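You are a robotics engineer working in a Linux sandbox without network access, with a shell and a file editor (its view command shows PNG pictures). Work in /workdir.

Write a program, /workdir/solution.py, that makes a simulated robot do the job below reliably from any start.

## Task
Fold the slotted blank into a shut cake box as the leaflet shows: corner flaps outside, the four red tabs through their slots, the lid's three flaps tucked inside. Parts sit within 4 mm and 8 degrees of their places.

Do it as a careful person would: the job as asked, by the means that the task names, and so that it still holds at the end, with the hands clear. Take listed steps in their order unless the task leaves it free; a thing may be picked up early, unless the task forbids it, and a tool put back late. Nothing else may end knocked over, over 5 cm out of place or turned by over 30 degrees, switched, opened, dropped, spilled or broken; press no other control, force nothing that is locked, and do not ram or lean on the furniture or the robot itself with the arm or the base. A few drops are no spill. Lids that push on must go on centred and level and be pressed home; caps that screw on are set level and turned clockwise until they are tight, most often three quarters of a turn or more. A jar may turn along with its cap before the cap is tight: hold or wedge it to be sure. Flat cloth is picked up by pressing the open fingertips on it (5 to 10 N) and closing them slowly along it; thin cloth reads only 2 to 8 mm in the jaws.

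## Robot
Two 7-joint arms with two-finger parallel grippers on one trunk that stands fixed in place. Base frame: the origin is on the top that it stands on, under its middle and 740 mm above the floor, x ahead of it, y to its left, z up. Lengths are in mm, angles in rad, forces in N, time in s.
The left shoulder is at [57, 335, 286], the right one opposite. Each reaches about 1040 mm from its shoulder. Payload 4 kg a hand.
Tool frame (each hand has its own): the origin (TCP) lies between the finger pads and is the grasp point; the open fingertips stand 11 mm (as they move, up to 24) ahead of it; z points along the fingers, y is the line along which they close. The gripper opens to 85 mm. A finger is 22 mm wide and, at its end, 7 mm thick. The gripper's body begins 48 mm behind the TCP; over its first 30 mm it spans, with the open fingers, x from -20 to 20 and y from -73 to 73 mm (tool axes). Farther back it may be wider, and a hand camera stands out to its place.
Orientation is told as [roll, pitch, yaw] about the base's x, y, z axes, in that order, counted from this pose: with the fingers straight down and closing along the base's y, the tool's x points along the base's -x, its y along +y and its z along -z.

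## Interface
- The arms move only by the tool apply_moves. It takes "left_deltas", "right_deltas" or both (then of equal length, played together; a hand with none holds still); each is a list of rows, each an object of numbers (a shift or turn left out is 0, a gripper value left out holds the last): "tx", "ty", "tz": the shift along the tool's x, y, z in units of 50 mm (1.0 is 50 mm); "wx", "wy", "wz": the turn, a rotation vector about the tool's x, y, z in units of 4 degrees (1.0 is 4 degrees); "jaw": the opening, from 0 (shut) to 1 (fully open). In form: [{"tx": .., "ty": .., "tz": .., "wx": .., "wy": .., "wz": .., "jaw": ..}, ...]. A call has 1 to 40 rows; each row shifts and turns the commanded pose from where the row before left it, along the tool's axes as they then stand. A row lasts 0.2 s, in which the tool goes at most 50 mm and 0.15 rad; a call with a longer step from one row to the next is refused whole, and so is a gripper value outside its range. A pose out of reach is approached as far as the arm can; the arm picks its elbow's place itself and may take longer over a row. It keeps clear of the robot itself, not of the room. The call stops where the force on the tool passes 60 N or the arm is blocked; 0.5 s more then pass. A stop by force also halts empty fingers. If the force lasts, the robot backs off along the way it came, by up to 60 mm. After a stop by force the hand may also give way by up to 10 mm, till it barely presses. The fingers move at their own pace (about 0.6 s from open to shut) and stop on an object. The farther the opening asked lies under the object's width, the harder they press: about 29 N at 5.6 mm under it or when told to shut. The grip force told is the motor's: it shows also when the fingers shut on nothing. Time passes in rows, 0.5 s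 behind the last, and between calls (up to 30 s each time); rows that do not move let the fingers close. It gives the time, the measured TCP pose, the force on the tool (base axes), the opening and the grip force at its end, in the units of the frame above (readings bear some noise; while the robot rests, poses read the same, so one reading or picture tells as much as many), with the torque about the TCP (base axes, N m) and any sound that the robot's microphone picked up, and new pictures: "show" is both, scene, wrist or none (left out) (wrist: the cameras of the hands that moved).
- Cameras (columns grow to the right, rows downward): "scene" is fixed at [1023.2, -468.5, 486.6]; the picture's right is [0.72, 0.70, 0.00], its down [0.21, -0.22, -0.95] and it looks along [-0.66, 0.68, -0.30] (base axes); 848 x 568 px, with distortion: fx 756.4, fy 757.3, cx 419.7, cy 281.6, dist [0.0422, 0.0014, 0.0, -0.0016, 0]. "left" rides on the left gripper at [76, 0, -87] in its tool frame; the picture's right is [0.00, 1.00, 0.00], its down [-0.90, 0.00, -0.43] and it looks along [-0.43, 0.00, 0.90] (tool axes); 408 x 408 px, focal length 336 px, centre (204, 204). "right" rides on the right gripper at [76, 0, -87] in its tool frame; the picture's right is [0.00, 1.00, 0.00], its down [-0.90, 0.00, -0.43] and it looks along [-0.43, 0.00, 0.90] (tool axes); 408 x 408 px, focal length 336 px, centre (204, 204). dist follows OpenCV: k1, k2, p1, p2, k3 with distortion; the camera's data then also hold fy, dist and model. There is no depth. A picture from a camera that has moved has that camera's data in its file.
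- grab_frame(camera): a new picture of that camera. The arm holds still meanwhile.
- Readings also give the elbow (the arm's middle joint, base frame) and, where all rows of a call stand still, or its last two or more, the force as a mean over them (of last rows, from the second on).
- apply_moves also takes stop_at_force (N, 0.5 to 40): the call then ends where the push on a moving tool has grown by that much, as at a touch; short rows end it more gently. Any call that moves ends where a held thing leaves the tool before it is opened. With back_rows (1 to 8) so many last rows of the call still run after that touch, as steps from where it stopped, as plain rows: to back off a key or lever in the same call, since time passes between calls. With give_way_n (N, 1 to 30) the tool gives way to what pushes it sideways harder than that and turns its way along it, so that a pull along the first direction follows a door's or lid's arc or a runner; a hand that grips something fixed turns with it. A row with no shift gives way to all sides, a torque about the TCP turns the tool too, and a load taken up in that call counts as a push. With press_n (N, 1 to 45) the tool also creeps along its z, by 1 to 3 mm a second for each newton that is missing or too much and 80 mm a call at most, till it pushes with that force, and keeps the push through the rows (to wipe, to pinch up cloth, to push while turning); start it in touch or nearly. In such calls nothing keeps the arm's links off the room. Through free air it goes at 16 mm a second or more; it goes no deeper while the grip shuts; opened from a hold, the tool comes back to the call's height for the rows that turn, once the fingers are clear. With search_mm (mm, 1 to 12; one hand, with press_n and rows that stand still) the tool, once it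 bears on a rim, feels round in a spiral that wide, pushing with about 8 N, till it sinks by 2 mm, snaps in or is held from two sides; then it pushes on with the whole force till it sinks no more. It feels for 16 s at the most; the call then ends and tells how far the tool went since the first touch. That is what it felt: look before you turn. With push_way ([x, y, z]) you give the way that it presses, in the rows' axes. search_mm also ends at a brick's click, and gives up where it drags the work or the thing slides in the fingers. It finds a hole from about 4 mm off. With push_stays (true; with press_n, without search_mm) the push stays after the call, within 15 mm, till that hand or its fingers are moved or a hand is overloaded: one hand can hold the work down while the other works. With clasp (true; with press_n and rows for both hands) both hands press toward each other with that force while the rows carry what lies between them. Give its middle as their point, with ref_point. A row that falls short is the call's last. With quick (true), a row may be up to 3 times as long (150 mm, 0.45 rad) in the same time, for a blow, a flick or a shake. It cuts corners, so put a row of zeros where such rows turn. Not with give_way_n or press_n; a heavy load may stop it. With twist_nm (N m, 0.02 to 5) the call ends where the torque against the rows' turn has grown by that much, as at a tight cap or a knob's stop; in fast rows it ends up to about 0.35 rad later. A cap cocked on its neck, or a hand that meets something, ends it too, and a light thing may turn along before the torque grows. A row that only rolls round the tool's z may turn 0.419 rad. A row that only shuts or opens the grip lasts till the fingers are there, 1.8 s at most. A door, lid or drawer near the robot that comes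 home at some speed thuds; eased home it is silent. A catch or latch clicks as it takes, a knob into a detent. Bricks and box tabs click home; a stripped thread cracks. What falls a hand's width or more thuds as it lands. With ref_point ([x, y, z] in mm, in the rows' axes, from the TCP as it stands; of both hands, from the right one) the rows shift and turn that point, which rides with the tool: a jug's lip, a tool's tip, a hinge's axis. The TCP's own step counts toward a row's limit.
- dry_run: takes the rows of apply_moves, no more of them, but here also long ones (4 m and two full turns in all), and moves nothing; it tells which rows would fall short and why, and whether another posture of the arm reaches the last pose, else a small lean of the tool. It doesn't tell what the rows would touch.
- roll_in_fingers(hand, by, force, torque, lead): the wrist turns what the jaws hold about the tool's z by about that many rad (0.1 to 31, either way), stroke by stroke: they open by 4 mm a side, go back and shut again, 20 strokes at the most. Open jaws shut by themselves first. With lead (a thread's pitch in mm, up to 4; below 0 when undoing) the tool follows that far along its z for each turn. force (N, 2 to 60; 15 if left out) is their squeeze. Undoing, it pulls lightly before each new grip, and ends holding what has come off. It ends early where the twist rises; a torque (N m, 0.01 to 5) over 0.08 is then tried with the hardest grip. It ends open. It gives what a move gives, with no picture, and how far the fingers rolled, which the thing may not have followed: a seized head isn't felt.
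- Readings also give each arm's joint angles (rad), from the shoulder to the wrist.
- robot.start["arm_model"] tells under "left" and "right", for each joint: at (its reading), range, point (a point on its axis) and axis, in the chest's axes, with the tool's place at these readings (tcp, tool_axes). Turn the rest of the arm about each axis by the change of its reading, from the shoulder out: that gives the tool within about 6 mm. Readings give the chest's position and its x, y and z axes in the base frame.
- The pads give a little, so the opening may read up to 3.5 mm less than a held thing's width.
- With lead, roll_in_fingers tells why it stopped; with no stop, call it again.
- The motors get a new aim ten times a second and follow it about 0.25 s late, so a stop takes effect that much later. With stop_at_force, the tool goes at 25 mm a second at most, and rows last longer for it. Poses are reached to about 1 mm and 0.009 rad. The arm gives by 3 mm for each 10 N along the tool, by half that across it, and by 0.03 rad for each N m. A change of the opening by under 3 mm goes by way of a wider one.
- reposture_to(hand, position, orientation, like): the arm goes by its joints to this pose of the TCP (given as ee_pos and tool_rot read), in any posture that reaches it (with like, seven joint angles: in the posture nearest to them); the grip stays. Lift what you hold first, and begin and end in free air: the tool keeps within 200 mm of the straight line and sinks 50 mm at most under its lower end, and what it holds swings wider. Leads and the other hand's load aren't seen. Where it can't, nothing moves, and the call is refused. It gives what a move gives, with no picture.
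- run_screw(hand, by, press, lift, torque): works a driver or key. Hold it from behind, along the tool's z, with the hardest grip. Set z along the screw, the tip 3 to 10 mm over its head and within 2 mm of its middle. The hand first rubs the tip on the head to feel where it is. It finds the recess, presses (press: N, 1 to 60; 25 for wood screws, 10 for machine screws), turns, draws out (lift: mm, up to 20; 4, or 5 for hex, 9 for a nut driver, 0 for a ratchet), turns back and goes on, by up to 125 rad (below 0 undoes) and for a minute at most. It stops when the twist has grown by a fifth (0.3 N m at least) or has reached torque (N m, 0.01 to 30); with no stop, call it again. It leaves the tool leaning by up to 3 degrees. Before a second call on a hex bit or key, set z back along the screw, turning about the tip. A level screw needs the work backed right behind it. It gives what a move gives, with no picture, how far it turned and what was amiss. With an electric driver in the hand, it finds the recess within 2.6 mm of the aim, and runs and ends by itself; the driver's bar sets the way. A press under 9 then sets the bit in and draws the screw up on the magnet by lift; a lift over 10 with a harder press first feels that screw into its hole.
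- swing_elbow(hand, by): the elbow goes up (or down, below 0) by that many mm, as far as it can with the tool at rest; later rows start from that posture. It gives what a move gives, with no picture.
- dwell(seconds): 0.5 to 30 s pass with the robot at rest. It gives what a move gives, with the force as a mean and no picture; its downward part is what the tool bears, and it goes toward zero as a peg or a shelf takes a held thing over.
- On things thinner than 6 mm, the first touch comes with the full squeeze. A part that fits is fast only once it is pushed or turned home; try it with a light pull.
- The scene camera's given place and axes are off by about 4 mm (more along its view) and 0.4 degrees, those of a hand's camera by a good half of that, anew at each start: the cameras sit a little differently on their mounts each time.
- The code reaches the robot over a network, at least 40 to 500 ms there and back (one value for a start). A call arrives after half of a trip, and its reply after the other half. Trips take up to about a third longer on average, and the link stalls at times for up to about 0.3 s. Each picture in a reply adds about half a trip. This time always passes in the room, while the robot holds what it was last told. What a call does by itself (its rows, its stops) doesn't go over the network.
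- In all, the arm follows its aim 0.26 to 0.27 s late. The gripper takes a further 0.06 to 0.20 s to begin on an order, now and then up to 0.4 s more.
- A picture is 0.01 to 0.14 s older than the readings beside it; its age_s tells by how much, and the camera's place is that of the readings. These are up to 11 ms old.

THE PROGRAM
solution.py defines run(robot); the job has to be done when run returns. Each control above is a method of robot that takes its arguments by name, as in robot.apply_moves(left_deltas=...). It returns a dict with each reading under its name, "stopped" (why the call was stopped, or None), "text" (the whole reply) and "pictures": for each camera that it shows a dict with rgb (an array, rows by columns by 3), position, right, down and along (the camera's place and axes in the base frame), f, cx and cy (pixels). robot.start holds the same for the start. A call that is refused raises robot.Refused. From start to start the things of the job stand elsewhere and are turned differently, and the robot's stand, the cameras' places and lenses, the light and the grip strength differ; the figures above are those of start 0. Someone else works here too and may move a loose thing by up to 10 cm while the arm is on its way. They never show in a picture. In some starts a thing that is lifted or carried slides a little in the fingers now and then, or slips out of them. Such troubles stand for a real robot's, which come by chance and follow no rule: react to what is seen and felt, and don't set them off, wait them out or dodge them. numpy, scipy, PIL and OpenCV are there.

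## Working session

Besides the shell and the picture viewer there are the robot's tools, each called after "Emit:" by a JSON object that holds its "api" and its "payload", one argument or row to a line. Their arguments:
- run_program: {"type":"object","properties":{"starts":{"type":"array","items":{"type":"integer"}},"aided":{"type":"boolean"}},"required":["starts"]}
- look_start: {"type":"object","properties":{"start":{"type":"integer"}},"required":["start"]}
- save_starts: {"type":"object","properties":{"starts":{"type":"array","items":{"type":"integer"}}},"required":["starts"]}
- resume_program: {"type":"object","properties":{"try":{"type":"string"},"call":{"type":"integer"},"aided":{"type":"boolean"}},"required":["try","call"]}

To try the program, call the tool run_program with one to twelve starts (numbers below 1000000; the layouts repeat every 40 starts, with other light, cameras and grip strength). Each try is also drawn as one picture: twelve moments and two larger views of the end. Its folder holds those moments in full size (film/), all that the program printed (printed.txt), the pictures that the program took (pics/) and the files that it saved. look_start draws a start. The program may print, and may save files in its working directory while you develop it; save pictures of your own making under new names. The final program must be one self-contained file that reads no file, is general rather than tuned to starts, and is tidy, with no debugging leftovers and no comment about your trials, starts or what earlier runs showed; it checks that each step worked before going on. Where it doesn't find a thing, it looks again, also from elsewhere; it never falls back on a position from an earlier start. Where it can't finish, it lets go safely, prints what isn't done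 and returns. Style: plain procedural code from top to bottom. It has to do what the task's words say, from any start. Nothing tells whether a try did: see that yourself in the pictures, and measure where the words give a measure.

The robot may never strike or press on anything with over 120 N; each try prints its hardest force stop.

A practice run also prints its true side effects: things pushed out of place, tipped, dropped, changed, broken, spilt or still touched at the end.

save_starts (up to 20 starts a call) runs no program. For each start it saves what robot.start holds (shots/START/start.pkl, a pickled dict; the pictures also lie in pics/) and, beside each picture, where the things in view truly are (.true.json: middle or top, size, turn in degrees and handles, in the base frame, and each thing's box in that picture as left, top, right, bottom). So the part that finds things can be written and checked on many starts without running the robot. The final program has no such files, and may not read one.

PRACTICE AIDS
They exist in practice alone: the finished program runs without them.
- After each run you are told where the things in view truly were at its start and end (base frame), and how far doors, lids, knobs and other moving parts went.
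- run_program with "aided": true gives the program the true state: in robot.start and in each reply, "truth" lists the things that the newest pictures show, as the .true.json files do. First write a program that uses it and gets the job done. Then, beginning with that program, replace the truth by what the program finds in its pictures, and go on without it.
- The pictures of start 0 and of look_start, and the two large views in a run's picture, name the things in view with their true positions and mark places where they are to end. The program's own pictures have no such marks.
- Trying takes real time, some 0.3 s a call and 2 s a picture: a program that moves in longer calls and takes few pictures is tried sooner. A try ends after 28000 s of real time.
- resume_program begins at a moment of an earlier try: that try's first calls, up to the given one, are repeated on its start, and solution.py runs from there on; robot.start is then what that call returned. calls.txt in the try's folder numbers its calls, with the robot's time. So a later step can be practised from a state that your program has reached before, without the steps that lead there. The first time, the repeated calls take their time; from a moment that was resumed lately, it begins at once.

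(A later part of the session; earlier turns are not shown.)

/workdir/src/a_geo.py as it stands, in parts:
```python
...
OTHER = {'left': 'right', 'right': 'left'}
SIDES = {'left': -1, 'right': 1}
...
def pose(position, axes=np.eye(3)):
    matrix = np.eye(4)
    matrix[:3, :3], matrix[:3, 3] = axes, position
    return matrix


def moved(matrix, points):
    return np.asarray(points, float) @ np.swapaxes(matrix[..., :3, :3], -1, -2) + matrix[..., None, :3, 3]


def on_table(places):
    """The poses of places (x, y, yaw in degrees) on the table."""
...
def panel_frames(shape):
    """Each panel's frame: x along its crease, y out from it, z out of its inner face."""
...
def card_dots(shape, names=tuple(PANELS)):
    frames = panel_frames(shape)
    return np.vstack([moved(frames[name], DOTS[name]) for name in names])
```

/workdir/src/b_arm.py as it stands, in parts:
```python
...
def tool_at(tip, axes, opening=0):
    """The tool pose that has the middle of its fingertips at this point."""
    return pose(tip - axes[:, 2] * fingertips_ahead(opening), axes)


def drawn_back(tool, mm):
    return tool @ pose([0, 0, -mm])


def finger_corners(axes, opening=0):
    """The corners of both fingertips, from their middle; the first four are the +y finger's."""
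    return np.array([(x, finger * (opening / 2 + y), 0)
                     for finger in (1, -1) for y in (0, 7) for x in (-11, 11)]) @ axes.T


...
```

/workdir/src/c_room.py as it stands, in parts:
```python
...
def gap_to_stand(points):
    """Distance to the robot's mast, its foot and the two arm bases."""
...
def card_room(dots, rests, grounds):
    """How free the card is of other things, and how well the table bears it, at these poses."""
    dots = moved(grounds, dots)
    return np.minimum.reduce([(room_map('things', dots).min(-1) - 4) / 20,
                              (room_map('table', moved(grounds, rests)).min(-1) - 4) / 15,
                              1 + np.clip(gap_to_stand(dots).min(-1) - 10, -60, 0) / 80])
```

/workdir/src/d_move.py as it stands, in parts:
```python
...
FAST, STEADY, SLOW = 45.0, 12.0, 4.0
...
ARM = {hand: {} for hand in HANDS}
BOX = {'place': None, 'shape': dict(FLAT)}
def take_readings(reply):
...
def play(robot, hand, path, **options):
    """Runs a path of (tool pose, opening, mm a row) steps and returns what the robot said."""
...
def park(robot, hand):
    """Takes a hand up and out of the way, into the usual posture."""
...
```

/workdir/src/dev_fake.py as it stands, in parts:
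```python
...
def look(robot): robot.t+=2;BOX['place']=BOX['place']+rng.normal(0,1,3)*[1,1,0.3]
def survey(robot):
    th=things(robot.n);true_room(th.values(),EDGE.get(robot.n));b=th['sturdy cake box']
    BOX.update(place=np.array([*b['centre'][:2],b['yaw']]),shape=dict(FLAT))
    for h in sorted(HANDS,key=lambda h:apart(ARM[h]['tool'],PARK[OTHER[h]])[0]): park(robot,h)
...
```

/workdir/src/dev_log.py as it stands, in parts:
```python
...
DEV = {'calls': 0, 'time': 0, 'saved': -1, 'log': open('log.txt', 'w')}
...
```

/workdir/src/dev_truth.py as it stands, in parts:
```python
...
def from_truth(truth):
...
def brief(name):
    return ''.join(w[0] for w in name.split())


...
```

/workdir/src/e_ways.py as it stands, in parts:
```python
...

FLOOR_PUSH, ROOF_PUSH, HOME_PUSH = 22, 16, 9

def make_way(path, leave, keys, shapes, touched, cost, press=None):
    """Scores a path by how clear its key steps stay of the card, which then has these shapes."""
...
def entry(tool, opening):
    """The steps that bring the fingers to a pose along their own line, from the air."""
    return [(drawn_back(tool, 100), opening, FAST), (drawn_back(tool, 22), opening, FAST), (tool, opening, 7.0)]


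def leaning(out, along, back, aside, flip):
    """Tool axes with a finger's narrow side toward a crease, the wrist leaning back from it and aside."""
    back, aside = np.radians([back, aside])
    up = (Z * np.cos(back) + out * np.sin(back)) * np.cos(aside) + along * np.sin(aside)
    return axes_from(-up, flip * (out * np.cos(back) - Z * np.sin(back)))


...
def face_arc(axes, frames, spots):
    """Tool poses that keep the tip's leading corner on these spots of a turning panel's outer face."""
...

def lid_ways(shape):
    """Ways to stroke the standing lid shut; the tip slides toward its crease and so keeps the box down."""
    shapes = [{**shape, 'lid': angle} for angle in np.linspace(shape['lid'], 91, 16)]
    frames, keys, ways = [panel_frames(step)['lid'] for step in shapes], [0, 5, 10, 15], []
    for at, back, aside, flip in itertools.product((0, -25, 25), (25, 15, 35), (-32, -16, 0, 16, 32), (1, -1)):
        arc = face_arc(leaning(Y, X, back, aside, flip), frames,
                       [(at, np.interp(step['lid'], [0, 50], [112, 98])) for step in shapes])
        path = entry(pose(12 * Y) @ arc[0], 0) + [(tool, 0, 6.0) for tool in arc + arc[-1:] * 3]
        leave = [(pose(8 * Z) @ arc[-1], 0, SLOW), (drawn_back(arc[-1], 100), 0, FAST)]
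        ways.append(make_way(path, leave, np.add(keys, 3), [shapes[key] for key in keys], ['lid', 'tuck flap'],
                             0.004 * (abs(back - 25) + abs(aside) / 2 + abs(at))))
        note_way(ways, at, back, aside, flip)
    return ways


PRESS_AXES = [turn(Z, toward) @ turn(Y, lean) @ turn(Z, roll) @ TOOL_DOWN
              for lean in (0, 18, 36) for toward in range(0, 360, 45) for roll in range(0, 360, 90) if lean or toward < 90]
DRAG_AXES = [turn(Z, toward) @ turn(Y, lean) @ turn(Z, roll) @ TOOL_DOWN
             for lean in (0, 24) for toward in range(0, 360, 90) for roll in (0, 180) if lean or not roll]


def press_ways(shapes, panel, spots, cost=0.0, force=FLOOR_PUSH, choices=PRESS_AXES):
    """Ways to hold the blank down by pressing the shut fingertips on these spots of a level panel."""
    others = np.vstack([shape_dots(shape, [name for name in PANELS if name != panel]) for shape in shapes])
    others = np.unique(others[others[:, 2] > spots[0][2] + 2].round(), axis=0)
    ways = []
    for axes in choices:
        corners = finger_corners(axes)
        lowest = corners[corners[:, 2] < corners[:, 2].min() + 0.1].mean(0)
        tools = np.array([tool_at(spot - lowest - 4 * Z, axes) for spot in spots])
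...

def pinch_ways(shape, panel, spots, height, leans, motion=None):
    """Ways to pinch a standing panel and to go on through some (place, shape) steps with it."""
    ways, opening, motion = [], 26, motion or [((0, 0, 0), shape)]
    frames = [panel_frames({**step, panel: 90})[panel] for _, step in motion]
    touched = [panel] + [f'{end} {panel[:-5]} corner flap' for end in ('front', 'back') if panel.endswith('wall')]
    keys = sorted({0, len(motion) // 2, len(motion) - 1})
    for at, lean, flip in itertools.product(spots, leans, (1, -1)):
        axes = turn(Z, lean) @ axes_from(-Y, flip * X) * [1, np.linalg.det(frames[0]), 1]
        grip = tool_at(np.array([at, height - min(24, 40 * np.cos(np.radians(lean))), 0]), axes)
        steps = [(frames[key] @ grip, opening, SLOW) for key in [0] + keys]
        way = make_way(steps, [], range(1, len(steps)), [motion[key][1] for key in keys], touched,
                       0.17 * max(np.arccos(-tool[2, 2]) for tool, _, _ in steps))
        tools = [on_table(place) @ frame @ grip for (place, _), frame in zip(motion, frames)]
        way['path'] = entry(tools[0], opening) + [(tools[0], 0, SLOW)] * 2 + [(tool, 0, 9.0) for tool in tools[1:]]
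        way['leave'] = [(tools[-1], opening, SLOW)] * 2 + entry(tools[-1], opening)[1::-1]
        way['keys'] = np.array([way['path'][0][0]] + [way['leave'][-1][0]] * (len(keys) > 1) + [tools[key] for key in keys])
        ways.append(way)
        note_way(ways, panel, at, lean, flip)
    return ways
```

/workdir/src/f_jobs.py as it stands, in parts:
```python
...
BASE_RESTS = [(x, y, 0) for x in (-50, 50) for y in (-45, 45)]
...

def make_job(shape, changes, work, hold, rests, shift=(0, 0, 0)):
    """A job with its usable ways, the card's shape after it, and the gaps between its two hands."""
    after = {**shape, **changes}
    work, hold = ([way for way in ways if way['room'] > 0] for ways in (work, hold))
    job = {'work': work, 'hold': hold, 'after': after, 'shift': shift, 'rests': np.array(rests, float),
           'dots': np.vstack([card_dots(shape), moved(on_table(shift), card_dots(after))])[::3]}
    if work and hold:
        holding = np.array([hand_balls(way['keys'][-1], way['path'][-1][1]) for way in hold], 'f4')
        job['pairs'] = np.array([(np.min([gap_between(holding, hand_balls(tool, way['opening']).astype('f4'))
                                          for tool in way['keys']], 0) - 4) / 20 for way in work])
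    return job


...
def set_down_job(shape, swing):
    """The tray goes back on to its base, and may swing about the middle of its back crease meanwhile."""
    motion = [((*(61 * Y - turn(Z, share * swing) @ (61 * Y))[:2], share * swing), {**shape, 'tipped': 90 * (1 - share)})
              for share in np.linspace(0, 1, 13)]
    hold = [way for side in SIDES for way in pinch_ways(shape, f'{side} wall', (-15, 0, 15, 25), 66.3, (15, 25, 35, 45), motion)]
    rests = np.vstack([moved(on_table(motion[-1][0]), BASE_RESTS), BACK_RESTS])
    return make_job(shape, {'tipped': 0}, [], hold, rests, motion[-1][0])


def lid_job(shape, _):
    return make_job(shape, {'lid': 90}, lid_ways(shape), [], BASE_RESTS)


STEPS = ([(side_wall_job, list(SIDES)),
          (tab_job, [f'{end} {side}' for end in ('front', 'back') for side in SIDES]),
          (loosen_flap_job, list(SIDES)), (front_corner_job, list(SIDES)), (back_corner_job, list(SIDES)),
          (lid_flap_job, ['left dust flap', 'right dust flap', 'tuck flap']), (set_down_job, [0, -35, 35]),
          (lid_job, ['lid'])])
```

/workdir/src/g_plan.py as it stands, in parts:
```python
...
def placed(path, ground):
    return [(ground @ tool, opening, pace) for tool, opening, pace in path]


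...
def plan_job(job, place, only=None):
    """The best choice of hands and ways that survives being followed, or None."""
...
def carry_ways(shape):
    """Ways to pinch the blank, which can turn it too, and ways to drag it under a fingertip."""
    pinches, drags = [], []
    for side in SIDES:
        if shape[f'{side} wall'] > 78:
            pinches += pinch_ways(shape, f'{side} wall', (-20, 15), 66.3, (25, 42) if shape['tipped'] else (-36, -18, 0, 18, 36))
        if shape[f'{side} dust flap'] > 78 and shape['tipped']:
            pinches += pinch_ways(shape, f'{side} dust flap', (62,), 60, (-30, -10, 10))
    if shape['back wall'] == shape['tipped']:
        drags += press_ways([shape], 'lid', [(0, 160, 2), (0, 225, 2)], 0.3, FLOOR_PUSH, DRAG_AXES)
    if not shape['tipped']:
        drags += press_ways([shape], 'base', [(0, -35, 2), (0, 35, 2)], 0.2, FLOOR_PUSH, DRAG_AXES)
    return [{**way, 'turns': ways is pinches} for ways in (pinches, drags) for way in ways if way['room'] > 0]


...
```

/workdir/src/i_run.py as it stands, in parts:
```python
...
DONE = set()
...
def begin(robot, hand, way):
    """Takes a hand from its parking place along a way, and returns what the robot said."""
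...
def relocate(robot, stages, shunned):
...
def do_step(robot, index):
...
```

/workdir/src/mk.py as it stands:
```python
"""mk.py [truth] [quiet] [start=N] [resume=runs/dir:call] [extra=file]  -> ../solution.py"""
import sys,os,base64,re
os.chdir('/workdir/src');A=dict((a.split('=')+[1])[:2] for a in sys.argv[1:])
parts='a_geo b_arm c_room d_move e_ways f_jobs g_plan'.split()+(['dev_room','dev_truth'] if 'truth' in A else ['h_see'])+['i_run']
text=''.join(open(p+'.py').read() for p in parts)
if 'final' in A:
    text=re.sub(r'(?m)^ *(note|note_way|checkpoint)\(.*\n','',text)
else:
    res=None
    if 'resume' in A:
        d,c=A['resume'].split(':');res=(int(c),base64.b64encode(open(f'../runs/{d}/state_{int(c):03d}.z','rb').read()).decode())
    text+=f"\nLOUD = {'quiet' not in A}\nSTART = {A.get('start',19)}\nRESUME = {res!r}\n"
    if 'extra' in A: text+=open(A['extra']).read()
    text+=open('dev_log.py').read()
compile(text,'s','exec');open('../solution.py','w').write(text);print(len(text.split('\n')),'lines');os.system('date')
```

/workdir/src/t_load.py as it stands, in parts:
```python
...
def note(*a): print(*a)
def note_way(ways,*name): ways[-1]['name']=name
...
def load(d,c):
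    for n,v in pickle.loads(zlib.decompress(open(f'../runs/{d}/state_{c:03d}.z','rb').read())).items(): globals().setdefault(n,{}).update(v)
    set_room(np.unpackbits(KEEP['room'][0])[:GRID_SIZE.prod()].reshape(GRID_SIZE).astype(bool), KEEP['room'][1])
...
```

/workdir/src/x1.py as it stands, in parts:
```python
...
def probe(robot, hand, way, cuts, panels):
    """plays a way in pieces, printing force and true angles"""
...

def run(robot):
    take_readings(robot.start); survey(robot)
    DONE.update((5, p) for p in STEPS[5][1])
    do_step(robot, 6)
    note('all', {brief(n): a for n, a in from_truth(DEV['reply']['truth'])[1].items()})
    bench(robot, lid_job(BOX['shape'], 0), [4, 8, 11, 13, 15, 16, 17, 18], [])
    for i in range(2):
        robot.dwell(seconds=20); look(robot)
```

View /workdir/work/v.png

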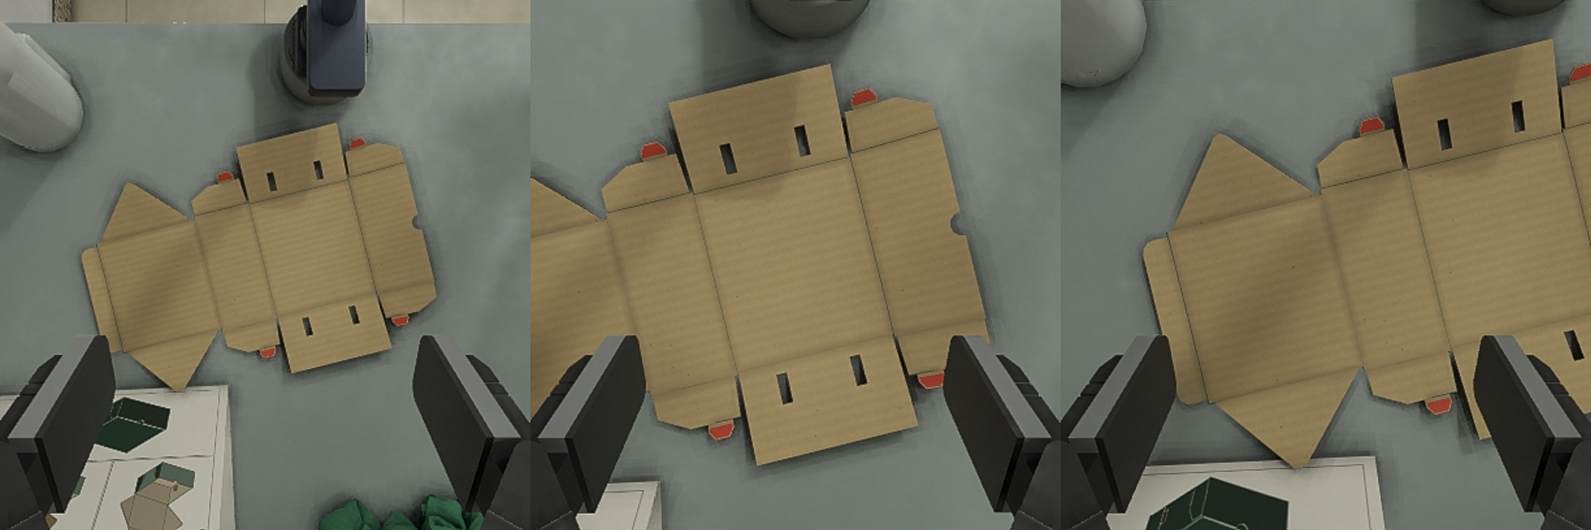

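```bash
cd /workdir; python3 - <<'E'
import cv2,numpy as np,json,glob
best=[]
for s in range(40):
    for c in ['scene','left','right']:
        for t in json.load(open(f'shots/{s}/pics/000_{c}.true.json'))['things']:
            if 'leaflet' in t['name']:
                if not best: print(t)
                b=[v for k,v in t.items() if isinstance(v,list) and len(v)==4][-1]
                best.append(((b[2]-b[0])*(b[3]-b[1]),s,c,b))
best.sort(reverse=True);print(best[:3])
ims=[]
for _,s,c,b in best[:3]:
    im=cv2.imread(f'shots/{s}/pics/000_{c}.png')[max(0,int(b[1])):int(b[3]),max(0,int(b[0])):int(b[2])]
    ims.append(cv2.resize(im,(520,440),interpolation=cv2.INTER_CUBIC))
cv2.imwrite('work/v.png',np.hstack(ims))
E
```

```text
{'name': 'cake box leaflet', 'centre': [625.0, -225.0, 133.0], 'size': [420.0, 193.0, 265.0], 'yaw': -44.0, 'tilt': 0, 'foot_top_z': [0.0, 265.0], 'box': [198, 94, 382, 333]}Traceback (most recent call last):
  File "<stdin>", line 8, in <module>
IndexError: list index out of range
```

```bash
cd /workdir; python3 - <<'E'
import cv2,numpy as np,json,glob
best=[]
for s in range(40):
    for c in ['scene','left','right']:
        for t in json.load(open(f'shots/{s}/pics/000_{c}.true.json'))['things']:
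            if 'leaflet' in t['name'] and 'box' in t:
                b=t['box'];best.append(((b[2]-b[0])*(b[3]-b[1]),s,c,b))
best.sort(reverse=True);print(best[:3])
ims=[]
for _,s,c,b in best[:3]:
    im=cv2.imread(f'shots/{s}/pics/000_{c}.png')[max(0,int(b[1])):int(b[3]),max(0,int(b[0])):int(b[2])]
    ims.append(cv2.resize(im,(520,440),interpolation=cv2.INTER_CUBIC))
cv2.imwrite('work/v.png',np.hstack(ims))
E
```

```text
[(164832, 19, 'right', [0, 0, 408, 404]), (149974, 33, 'right', [7, 34, 408, 408]), (148104, 26, 'right', [0, 45, 408, 408])]
```

View /workdir/work/v.png

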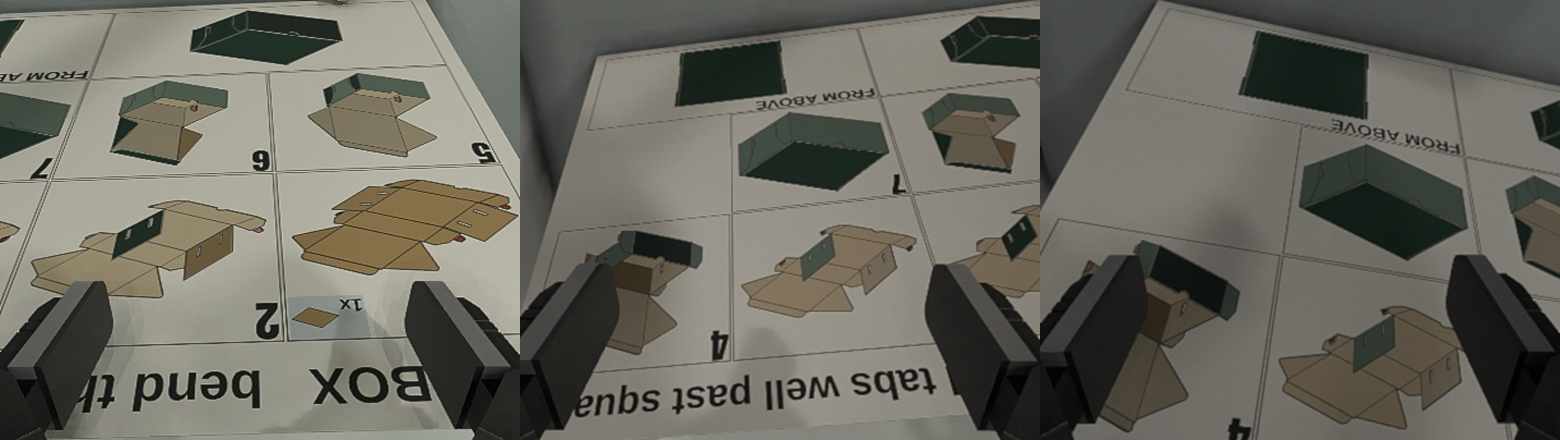

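```bash
cd /workdir/src; python3 - <<'E'
s=open('c_room.py').read()
s=s.replace('''    dots = moved(grounds, dots)
''','''    dots = moved(grounds, dots)
    stand = gap_to_stand(dots) - 10
''').replace("1 + np.clip(gap_to_stand(dots).min(-1) - 10, -60, 0) / 80])","np.where(dots[..., 2] > 22, stand / 15, 1 + stand.clip(-60, 0) / 80).min(-1)])")
open('c_room.py','w').write(s)
s=open('e_ways.py').read()
s=s.replace("def pinch_ways(shape, panel, spots, height, leans, motion=None):","def pinch_ways(shape, panel, spots, leans, motion=None):")
s=s.replace("    frames = [panel_frames({**step, panel: 90})[panel] for _, step in motion]\n","    height, angle, cost = (66.3, 90, 0.1) if panel.endswith('wall') else (60, 97, 0)\n    frames = [panel_frames({**step, panel: angle})[panel] for _, step in motion]\n")
s=s.replace("                       0.17 * max(np.arccos","                       cost + 0.17 * max(np.arccos")
open('e_ways.py','w').write(s)
s=open('g_plan.py').read()
s=s.replace("(-20, 15), 66.3, ","(-20, 15), ").replace("(62,), 60, (-30","(62,), (-30")
open('g_plan.py','w').write(s)
s=open('f_jobs.py').read()
s=s.replace('''    hold = [way for side in SIDES for way in pinch_ways(shape, f'{side} wall', (-15, 0, 15, 25), 66.3, (15, 25, 35, 45), motion)]
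''','''    hold = [way for side in SIDES for way in pinch_ways(shape, f'{side} wall', (-15, 0, 15), (15, 25, 35, 45), motion)
            + pinch_ways(shape, f'{side} dust flap', (62,), (-25, -35, -45, -55, -65), motion)]
''')
s=s.replace("shift=(0, 0, 0)):","shift=(0, 0, 0)):").replace('''    job = {'work': work, 'hold': hold, 'after': after, 'shift': shift, 'rests': np.array(rests, float),
           'dots': np.vstack([card_dots(shape), moved(on_table(shift), card_dots(after))])[::3]}
''','''    dots = [moved(on_table(np.multiply(share, shift)), card_dots(blend(shape, after, share))) for share in (0, 0.3, 0.6, 1)]
    job = {'work': work, 'hold': hold, 'after': after, 'shift': shift, 'rests': np.array(rests, float),
           'dots': 20.0 * np.unique(np.rint(np.vstack(dots) / 20), axis=0)}
''')
s=s.replace("def make_job",'''def blend(shape, other, share):
    return {name: angle + share * (other[name] - angle) for name, angle in shape.items()}


def make_job''')
s=s.replace("'dots': 20.0 * np.unique(np.rint(np.vstack(dots) / 20), axis=0)}","'dots': thinned(np.vstack(dots), 25)}")
s=s.replace("def blend",'''def thinned(dots, spacing):
    return dots[np.unique(np.rint(dots / spacing), axis=0, return_index=True)[1]]


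def blend''')
open('f_jobs.py','w').write(s)
E
python3 mk.py truth resume=027_start19:349 extra=x1.py
```

```text
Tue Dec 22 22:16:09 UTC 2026
1335 lines
```

Emit:
{"api": "resume_program", "payload": {
  "try": "027_start19",
  "call": 349,
  "aided": true
}}

```text
start 19: the program ran to its end; ended at 1052 s after 52 calls; force stops 0; side effects: none; picture: runs/029_start19/film.png
truly, at the start (base frame, mm): sturdy cake box middle [220.0, -12.0, 1.0], turned -166.0 degrees; cake box leaflet middle [487.0, -317.0, 133.0], turned -87.0 degrees; green staff t-shirt middle [607.0, 143.0, 44.0], its own corners (two of the hem, then the upper outer ends) [[513.0, 135.0, 4.0], [617.0, 162.0, 2.0], [526.0, 14.0, 12.0], [538.0, 202.0, 1.0]], the middle of its top edge [717.0, 111.0, 5.0], 12% lying open; sturdy cake box left dust flap middle [350.0, -174.0, 6.0], turned to 14.0 degrees (shut 90.0, open 0.0); sturdy cake box front left tab middle [304.0, 90.0, 12.0], turned to 16.0 degrees (shut 84.0, open 0.0); sturdy cake box back left tab middle [342.0, -64.0, 8.0], turned to 16.0 degrees (shut 84.0, open 0.0); sturdy cake box tuck flap middle [282.0, -262.0, 4.0], turned to 16.0 degrees (shut 90.0, open 0.0); sturdy cake box back left corner flap middle [325.0, -82.0, 3.0], turned to 10.0 degrees (shut 90.0, open 0.0); sturdy cake box front left corner flap middle [280.0, 98.0, 10.0], turned to 10.0 degrees (shut 90.0, open 0.0); sturdy cake box lid middle [265.0, -194.0, 1.0], turned to -0.0 degrees (shut 90.0, open 0.0); sturdy cake box left wall middle [319.0, 13.0, 9.0], turned to 14.0 degrees (shut 90.0, open 0.0); sturdy cake box back wall middle [243.0, -103.0, 1.0], turned to -0.0 degrees (shut 90.0, open 0.0); sturdy cake box right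 dust flap middle [181.0, -215.0, 6.0], turned to 14.0 degrees (shut 90.0, open 0.0); sturdy cake box front wall middle [198.0, 79.0, 8.0], turned to 12.0 degrees (shut 90.0, open 0.0); sturdy cake box back right corner flap middle [160.0, -123.0, 3.0], turned to 10.0 degrees (shut 90.0, open 0.0)
truly, at the end (base frame, mm): sturdy cake box middle [297.0, -323.0, 1.0], turned 47.0 degrees; sturdy cake box tuck flap middle [263.0, -290.0, 187.0], turned to 93.9 degrees (shut 90.0, open 0.0); sturdy cake box right dust flap middle [316.0, -248.0, 127.0], turned to 88.3 degrees (shut 90.0, open 0.0); sturdy cake box lid middle [254.0, -282.0, 128.0], turned to 1.6 degrees (shut 90.0, open 0.0); sturdy cake box left dust flap middle [225.0, -344.0, 127.0], turned to 95.8 degrees (shut 90.0, open 0.0); sturdy cake box right wall middle [344.0, -273.0, 35.0], turned to 90.0 degrees (shut 90.0, open 0.0); sturdy cake box back right corner flap middle [312.0, -239.0, 33.0], turned to 89.6 degrees (shut 90.0, open 0.0); cake box leaflet middle [487.0, -317.0, 133.0], turned -87.0 degrees; sturdy cake box front right corner flap middle [380.0, -303.0, 33.0], turned to 87.8 degrees (shut 90.0, open 0.0); sturdy cake box back wall middle [253.0, -281.0, 34.0], turned to 90.3 degrees (shut 90.0, open 0.0); sturdy cake box front right tab middle [365.0, -295.0, 20.0], turned to 85.9 degrees (shut 84.0, open 0.0); sturdy cake box front wall middle [341.0, -365.0, 34.0], turned to 90.2 degrees (shut 90.0, open 0.0); sturdy cake box left wall middle [250.0, -373.0, 35.0], turned to 89.9 degrees (shut 90.0, open 0.0); sturdy cake box front left corner flap middle [282.0, -407.0, 33.0], turned to 88.2 degrees (shut 90.0, open 0.0); sturdy cake box back left tab middle [229.0, -349.0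, 20.0], turned to 91.9 degrees (shut 84.0, open 0.0); sturdy cake box front left tab middle [274.0, -392.0, 20.0], turned to 86.8 degrees (shut 84.0, open 0.0)
truly, parts that move: sturdy cake box left dust flap turns from 90 (shut) to 0 (open) degrees: 14 at the start, 14 to 96 on the way, 95.8 at the end; sturdy cake box front left tab turns from 84 (shut) to 0 (open) degrees: 16 at the start, 16 to 86.8 on the way, 86.8 at the end; sturdy cake box back left tab turns from 84 (shut) to 0 (open) degrees: 16 at the start, 16 to 92 on the way, 91.9 at the end; sturdy cake box tuck flap turns from 90 (shut) to 0 (open) degrees: 16 at the start, 16 to 94 on the way, 93.9 at the end; sturdy cake box back left corner flap turns from 90 (shut) to 0 (open) degrees: 10 at the start, 10 to 89.8 on the way, 89.6 at the end; sturdy cake box front left corner flap turns from 90 (shut) to 0 (open) degrees: 10 at the start, 10 to 88.5 on the way, 88.2 at the end; sturdy cake box lid turns from 90 (shut) to 0 (open) degrees: -0 at the start, -1 to 2.1 on the way, 1.6 at the end; sturdy cake box left wall turns from 90 (shut) to 0 (open) degrees: 14 at the start, 14 to 90 on the way, 89.9 at the end
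349    0 carry right pinch [ 101. -207.  -48.] -> [326.  43.  57.]
351  884 resync [0.2 1.8 1.4] 0.007
353  888 way right right dust flap 62 -10 1 F [-0. -1.  1.] 
357  905 look scene moved [-2.5 -1.  -0.   0.5] fit 0.5 {'brcf': 89.8, 'frcf': 88.0}
357  905 carry right pinch [323.  42.  57.] -> [ 223. -258.   12.]
359  918 resync [-2.1 -1.9  0.7] 0.006
361  922 way right right dust flap 62 -10 1 F [ 1.  0. -0.] 
365  937 look scene moved [ 0.5 -1.1  0.1  0.3] fit 0.6 {}
365  937 set_down_job 35 left 1.26
370  956 way right right dust flap 62 -45 1 F [0. 0. 0.] 
373  965 look scene moved [-13.    1.9  -8.7   0. ] fit 0.5 {'l': -0.7, 'rdf': 88.3}
373  965 all {'tf': 94.0, 'rdf': 88.3, 'l': -0.7, 'ldf': 95.9, 'frcf': 87.9, 'fw': 90.3, 'rw': 90.0, 'frt': 85.9, 'brcf': 89.7, 'flcf': 88.3, 'brt': 80.9, 'lw': 89.9, 'bw': 90.3, 'flt': 86.8}
376  975 probe left 0 25 0 1 22
378  978  step 3 e [ 0.3  1.2 -1.7] F [-0.6  0.6 -0.2] slid [-0.  0.  0.] {} 
380  981  step 7 e [ 0.7  1.2 -1.2] F [-0.1  0.6  0.3] slid [ 23. -29.  -0.] {'l': 1.8} 
382  984  step 10 e [ 0.4  1.8 -1. ] F [ 0.2  1.  -0.4] slid [ 39. -48.   0.] {} 
384  987  step 12 e [-0.2  1.6 -1.5] F [-0.5  0.2  0.5] slid [ 47. -60.  -0.] {} 
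386  989  step 14 e [ 0.2  2.2 -0.6] F [ 0.4 -0.   0. ] slid [ 54. -68.  -0.] {} 
388  991  step 15 e [ 0.6  1.9 -1.1] F [ 0.2 -0.7 -0.6] slid [ 54. -72.   3.] {} 
390  993  step 16 e [-0.2  1.4 -1.2] F [ 0.2  0.5 -0.2] slid [ 54. -77.   5.] {} 
392  995  step 17 e [ 0.4  1.7 -1.7] F [-0.6 -0.1  0. ] slid [ 54. -81.   7.] {'l': 2.1} 
394  998  step 21 e [ 0.2  1.6 -1.4] F [0.7 0.4 0.1] slid [ 54. -84.   8.] {'l': 1.6} 
397 1008 look scene moved [ 54.5 -83.6   8.3   0. ] fit 0.8 {'l': 1.6}
397 1008 all {'tf': 93.9, 'rdf': 88.3, 'l': 1.6, 'ldf': 95.8, 'rw': 90.0, 'brcf': 89.6, 'frcf': 87.8, 'bw': 90.3, 'brt': 80.8, 'frt': 85.9, 'fw': 90.2, 'lw': 89.9, 'flcf': 88.2, 'blt': 91.9}
399 1030 look scene moved [ 0. -0.  0.  0.] fit 0.4 {}
401 1051 look scene moved [ 0. -0.  0.  0.] fit 0.4 {}
401 1051 end
```

```bash
cd /workdir/src
python3 - <<'E'
s=open('e_ways.py').read()
a=s.index('def lid_ways');b=s.index('PRESS_AXES =')
s=s[:a]+'''def lid_ways(shape):
    """Ways to stroke the standing lid shut. The path ends where the other hand has to make room."""
    shapes = [{**shape, 'lid': angle} for angle in np.r_[np.linspace(min(shape['lid'], 55), 66, 12), 72, 78, 83, 87, 90, 92]]
    frames, keys, ways = [panel_frames(step)['lid'] for step in shapes], [0, 5, 11], []
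    for at, back, aside, flip in itertools.product((0, -25, 25), (25, 15, 35), (-32, -16, 0, 16, 32), (1, -1)):
        arc = face_arc(leaning(Y, X, back, aside, flip), frames, [(at, 100)] * len(frames))
        path = entry(pose(12 * Y) @ arc[0], 0) + [(tool, 0, 7.0) for tool in arc[:12]]
        leave = [(tool, 0, 3.0) for tool in arc[12:] + arc[-1:] * 10]
        leave += [(pose(8 * Z) @ arc[-1], 0, SLOW), (drawn_back(arc[-1], 100), 0, FAST)]
        ways.append(make_way(path, leave, np.add(keys, 3), [shapes[key] for key in keys], ['lid', 'tuck flap'],
                             0.004 * (abs(back - 25) + abs(aside) / 2 + abs(at))))
        note_way(ways, at, back, aside, flip)
    return ways


def rim_ways(shape):
    """Ways to hold the tray down by its front wall's rim, leaning away from the lid."""
    ways = []
    for at, back, aside, flip in itertools.product((-40, 40), (25, 15, 35), (-24, -12, 0, 12, 24), (1, -1)):
        axes = leaning(-Y, X, back, aside, flip)
        tool = tool_at(np.array([at, -63, 63 + 7 * np.sin(np.radians(abs(aside)))]), axes)
        path = entry(pose(7 * Z) @ tool, 0) + [(tool, 0, 3.0)]
        ways.append(make_way(path, [(pose(14 * Z) @ tool, 0, 7.0), path[0]], [3], [{**shape, 'lid': 66}], ['front wall'],
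                             0.004 * (abs(back - 25) + abs(aside)), -RIM_PUSH * Z))
        note_way(ways, at, back, aside, flip)
    return ways


'''+s[b:]
s=s.replace("FLOOR_PUSH, ROOF_PUSH, HOME_PUSH = 22, 16, 9","FLOOR_PUSH, ROOF_PUSH, RIM_PUSH, HOME_PUSH = 22, 16, 12, 8")
s=s.replace("(66.3, 90, 0.1) if panel.endswith('wall') else (60, 97, 0)","(66.3, 90, 0) if panel.endswith('wall') else (60, 96, 0.4)")
open('e_ways.py','w').write(s)
s=open('f_jobs.py').read()
s=s.replace('''(15, 25, 35, 45), motion)
            + pinch_ways(shape, f'{side} dust flap', (62,), (-25, -35, -45, -55, -65), motion)]''','''(15, 25, 35, 45), motion)]''').replace("(-15, 0, 15), (15","(-15, 0, 15, 25), (15")
s=s.replace("make_job(shape, {'lid': 90}, lid_ways(shape), [], BASE_RESTS)","{**make_job(shape, {'lid': 90}, lid_ways(shape), rim_ways(shape), BASE_RESTS), 'holder leaves first': True}")
open('f_jobs.py','w').write(s)
open('x1.py','w').write(open('x_bench.py').read()+'''

def run(robot):
    take_readings(robot.start); survey(robot)
    DONE.update((5, p) for p in STEPS[5][1])
    do_step(robot, 6)
    note('all', {brief(n): a for n, a in from_truth(DEV['reply']['truth'])[1].items()})
    job = lid_job(BOX['shape'], 0); plan = plan_job(job, BOX['place'])
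    if plan is None:
        relocate(robot, [[job]], [BOX['place']]); plan = plan_job(job, BOX['place'])
    worker, holder = plan['worker'], OTHER[plan['worker']]
    begin(robot, holder, plan['hold'])
    probe(robot, worker, plan['work'], [6, 10, 12], [])
    play(robot, holder, placed(plan['hold']['leave'], ARM[holder]['ground']))
    G = ARM[worker]['ground']; rest = placed(plan['work']['leave'], G)
    for a, b in ((0, 1), (1, 2), (2, 3), (3, 4), (4, 5), (5, 6), (6, 16), (16, 18)):
        said = play(robot, worker, rest[a:b])
        now = from_truth(robot.grab_frame(camera='scene')['truth'])[1]
        note(b, (ARM[worker]['force'] @ G[:3, :3]).round(1), {brief(n): a for n, a in now.items() if n in ('lid', 'tuck flap', 'front wall', 'left dust flap', 'right dust flap')}, 'click' in said)
    park(robot, worker); park(robot, holder)
    for i in range(2):
        robot.dwell(seconds=25); look(robot)
        note('all', {brief(n): a for n, a in from_truth(DEV['reply']['truth'])[1].items()})
''')
E
python3 mk.py truth resume=029_start19:365 extra=x1.py
```

```text
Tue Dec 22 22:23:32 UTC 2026
1361 lines
```

Emit:
{"api": "resume_program", "payload": {
  "try": "029_start19",
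  "call": 365,
  "aided": true
}}

```text
start 19: the program ran to its end; ended at 1085 s after 47 calls; force stops 0; side effects: none; picture: runs/030_start19/film.png
truly, at the start (base frame, mm): sturdy cake box middle [220.0, -12.0, 1.0], turned -166.0 degrees; cake box leaflet middle [487.0, -317.0, 133.0], turned -87.0 degrees; green staff t-shirt middle [607.0, 143.0, 44.0], its own corners (two of the hem, then the upper outer ends) [[513.0, 135.0, 4.0], [617.0, 162.0, 2.0], [526.0, 14.0, 12.0], [538.0, 202.0, 1.0]], the middle of its top edge [717.0, 111.0, 5.0], 12% lying open; sturdy cake box left dust flap middle [350.0, -174.0, 6.0], turned to 14.0 degrees (shut 90.0, open 0.0); sturdy cake box front left tab middle [304.0, 90.0, 12.0], turned to 16.0 degrees (shut 84.0, open 0.0); sturdy cake box back left tab middle [342.0, -64.0, 8.0], turned to 16.0 degrees (shut 84.0, open 0.0); sturdy cake box tuck flap middle [282.0, -262.0, 4.0], turned to 16.0 degrees (shut 90.0, open 0.0); sturdy cake box back left corner flap middle [325.0, -82.0, 3.0], turned to 10.0 degrees (shut 90.0, open 0.0); sturdy cake box front left corner flap middle [280.0, 98.0, 10.0], turned to 10.0 degrees (shut 90.0, open 0.0); sturdy cake box lid middle [265.0, -194.0, 1.0], turned to -0.0 degrees (shut 90.0, open 0.0); sturdy cake box left wall middle [319.0, 13.0, 9.0], turned to 14.0 degrees (shut 90.0, open 0.0); sturdy cake box back wall middle [243.0, -103.0, 1.0], turned to -0.0 degrees (shut 90.0, open 0.0); sturdy cake box right dust flap middle [181.0, -215.0, 6.0], turned to 14.0 degrees (shut 90.0, open 0.0); sturdy cake box front wall middle [198.0, 79.0, 8.0], turned to 12.0 degrees (shut 90.0, open 0.0); sturdy cake box back right corner flap middle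 [160.0, -123.0, 3.0], turned to 10.0 degrees (shut 90.0, open 0.0)
truly, at the end (base frame, mm): sturdy cake box middle [254.0, -238.0, 1.0], turned 45.0 degrees; sturdy cake box tuck flap middle [280.0, -264.0, 138.0], turned to 90.2 degrees (shut 90.0, open 0.0); sturdy cake box lid middle [243.0, -227.0, 107.0], turned to 50.0 degrees (shut 90.0, open 0.0); sturdy cake box right dust flap middle [298.0, -191.0, 91.0], turned to 95.7 degrees (shut 90.0, open 0.0); sturdy cake box left dust flap middle [207.0, -282.0, 91.0], turned to 95.8 degrees (shut 90.0, open 0.0); sturdy cake box front wall middle [297.0, -281.0, 34.0], turned to 89.9 degrees (shut 90.0, open 0.0); cake box leaflet middle [487.0, -317.0, 133.0], turned -87.0 degrees; sturdy cake box front right corner flap middle [337.0, -221.0, 33.0], turned to 90.1 degrees (shut 90.0, open 0.0); sturdy cake box right wall middle [303.0, -189.0, 35.0], turned to 89.7 degrees (shut 90.0, open 0.0); sturdy cake box front right tab middle [322.0, -213.0, 20.0], turned to 85.9 degrees (shut 84.0, open 0.0); sturdy cake box back right corner flap middle [270.0, -154.0, 33.0], turned to 89.3 degrees (shut 90.0, open 0.0); sturdy cake box left wall middle [205.0, -287.0, 35.0], turned to 89.9 degrees (shut 90.0, open 0.0); sturdy cake box back wall middle [210.0, -195.0, 34.0], turned to 89.6 degrees (shut 90.0, open 0.0); sturdy cake box back right tab middle [279.0, -170.0, 20.0], turned to 80.8 degrees (shut 84.0, open 0.0); sturdy cake box front left tab middle [229.0, -307.0, 20.0], turned to 86.8 degrees (shut 84.0, open 0.0); green staff t-shirt middle [607.0, 143.0, 44.0], its own corners (two of the hem, then the upper outer ends) [[513.0, 135.0, 4.0], [617.0, 162.0, 2.0], [526.0, 14.0, 12.0], [538.0, 202.0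, 1.0]], the middle of its top edge [717.0, 111.0, 5.0], 12% lying open
truly, parts that move: sturdy cake box left dust flap turns from 90 (shut) to 0 (open) degrees: 14 at the start, 14 to 96 on the way, 95.8 at the end; sturdy cake box front left tab turns from 84 (shut) to 0 (open) degrees: 16 at the start, 16 to 86.8 on the way, 86.8 at the end; sturdy cake box back left tab turns from 84 (shut) to 0 (open) degrees: 16 at the start, 16 to 92 on the way, 91.9 at the end; sturdy cake box tuck flap turns from 90 (shut) to 0 (open) degrees: 16 at the start, 16 to 94.3 on the way, 90.2 at the end; sturdy cake box back left corner flap turns from 90 (shut) to 0 (open) degrees: 10 at the start, 10 to 89.8 on the way, 89.5 at the end; sturdy cake box front left corner flap turns from 90 (shut) to 0 (open) degrees: 10 at the start, 10 to 88.5 on the way, 88 at the end; sturdy cake box lid turns from 90 (shut) to 0 (open) degrees: -0 at the start, -0.2 to 80.3 on the way, 50 at the end; sturdy cake box left wall turns from 90 (shut) to 0 (open) degrees: 14 at the start, 14 to 90 on the way, 89.9 at the end
365    0 set_down_job 35 left 0.81
370  960 way right right wall -15 35 1 F [-0.  1. -0.] 
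373  968 look scene moved [-1.4  0.8 -1.4  0.1] fit 0.5 {'frcf': 90.4}
373  968 all {'tf': 94.0, 'rdf': 95.7, 'l': -0.0, 'fw': 90.4, 'frcf': 90.4, 'rw': 89.8, 'frt': 85.9, 'brcf': 89.7, 'lw': 89.9, 'bw': 90.3, 'brt': 80.9, 'flt': 86.8, 'blt': 92.0}
377  977   press right 5.6 
378  978   press right -1.5 
378  978 way right -40 25 0 1 F [-1. -1. 13.] 
381  987 probe left 0 25 0 1 15
383  991  step 5 e [ 0.8  1.  -0.9] F [ 0.2 -0.2  0.2] slid [ 0. -0.  0.] {} 
385  994  step 9 e [ 1.4  1.4 -0.2] F [0.3 0.6 0.4] slid [ 1. -0. -0.] {'l': 33.7, 'blcf': 89.5} 
387  997  step 11 e [ 0.8  1.1 -0.9] F [0.1 0.2 0.4] slid [ 1. -0. -0.] {'l': 46.5} 
389 1000  step 14 e [ 0.8  1.8 -1.4] F [ 0.4 -0.1 -0.1] slid [ 0.  0. -0.] {'l': 65.2} 
392 1004 1 [-0.6  0.   0.9] {'l': 71.3, 'tf': 93.9, 'rdf': 95.7, 'ldf': 95.8, 'fw': 90.2} False
394 1006 2 [-0.4  0.3  0.5] {'l': 77.0, 'tf': 93.9, 'rdf': 95.7, 'ldf': 95.8, 'fw': 90.2} False
396 1008 3 [-0.3  0.6  3.7] {'l': 80.3, 'tf': 93.9, 'rdf': 95.7, 'ldf': 95.8, 'fw': 90.2} False
398 1010 4 [ 0.9  3.  11.5] {'l': 80.1, 'tf': 94.3, 'rdf': 95.7, 'ldf': 95.8, 'fw': 90.1} False
400 1012 5 [ 1.5  4.2 16.3] {'l': 80.1, 'tf': 94.1, 'rdf': 95.7, 'ldf': 95.8, 'fw': 90.1} False
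402 1014 6 [ 2.4  3.6 19.8] {'l': 80.1, 'tf': 93.8, 'rdf': 95.7, 'ldf': 95.8, 'fw': 90.1} False
404 1018 16 [ 1.   2.2 19.1] {'l': 80.2, 'tf': 93.3, 'rdf': 95.7, 'ldf': 95.8, 'fw': 90.0} False
406 1021 18 [-0.1 -0.6  0.1] {'tf': 90.2, 'l': 50.0, 'ldf': 95.8, 'rdf': 95.7, 'fw': 89.9} False
410 1058 look scene moved [-0.4  1.7 -0.6  0. ] fit 0.6 {'l': 50.0, 'tf': 90.2}
410 1058 all {'tf': 90.2, 'l': 50.0, 'rdf': 95.7, 'ldf': 95.8, 'fw': 89.9, 'frcf': 90.1, 'rw': 89.7, 'frt': 85.9, 'flcf': 88.0, 'brcf': 89.3, 'lw': 89.9, 'bw': 89.6, 'brt': 80.8, 'blt': 91.9}
412 1084 look scene moved [-0.  0. -0.  0.] fit 0.6 {}
412 1084 all {'tf': 90.2, 'l': 50.0, 'rdf': 95.7, 'ldf': 95.8, 'fw': 89.9, 'frcf': 90.1, 'rw': 89.7, 'frt': 85.9, 'flcf': 88.0, 'brcf': 89.3, 'lw': 89.9, 'bw': 89.6, 'brt': 80.8, 'blt': 91.9}
412 1084 end
```

```bash
cd /workdir/src
python3 - <<'E'
s=open('e_ways.py').read()
s=s.replace("np.r_[np.linspace(min(shape['lid'], 55), 66, 12), 72, 78, 83, 87, 90, 92]]","np.r_[np.linspace(min(shape['lid'], 60), 72, 9), 77, 81, 85, 88, 90, 92]]")
s=s.replace("[0, 5, 11], []","[0, 4, 11], []")
s=s.replace("[(tool, 0, 7.0) for tool in arc[:12]]","[(tool, 0, 7.0) for tool in arc[:9]] + [(tool, 0, 3.0) for tool in arc[9:12]]")
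s=s.replace("itertools.product((-40, 40), (25, 15, 35), (-24, -12, 0, 12, 24), (1, -1)):\n        axes = leaning(-Y, X, back, aside, flip)\n        tool = tool_at(np.array([at, -63, 63 + 7 * np.sin(np.radians(abs(aside)))]), axes)",
"itertools.product((-38, 38), (20, 13, 28), (-24, -12, 0, 12, 24), (1, -1)):\n        axes = leaning(-Y, X, back, aside, flip)\n        tool = tool_at(np.array([at, -54.5 - finger_corners(axes)[:, 1].max(), 63 + 7 * np.sin(np.radians(abs(aside)))]), axes)")
s=s.replace("0.004 * (abs(back - 25) + abs(aside)), -RIM","0.004 * (abs(back - 20) + abs(aside)), -RIM")
s=s.replace("[{**shape, 'lid': 66}], ['front wall']","[{**shape, 'lid': 84}], ['front wall', 'lid', 'tuck flap']")
open('e_ways.py','w').write(s)
s=open('x1.py').read()
s=s.replace("[6, 10, 12]","[11, 12, 13, 14]").replace("((0, 1), (1, 2), (2, 3), (3, 4), (4, 5), (5, 6), (6, 16), (16, 18))","((0, 1), (1, 2), (2, 3), (3, 13), (13, 15))").replace("    do_step(robot, 6)\n    note('all', {brief(n): a for n, a in from_truth(DEV['reply']['truth'])[1].items()})\n","")
open('x1.py','w').write(s)
E
python3 mk.py truth resume=030_start19:373 extra=x1.py
```

```text
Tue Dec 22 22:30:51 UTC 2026
1359 lines
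```

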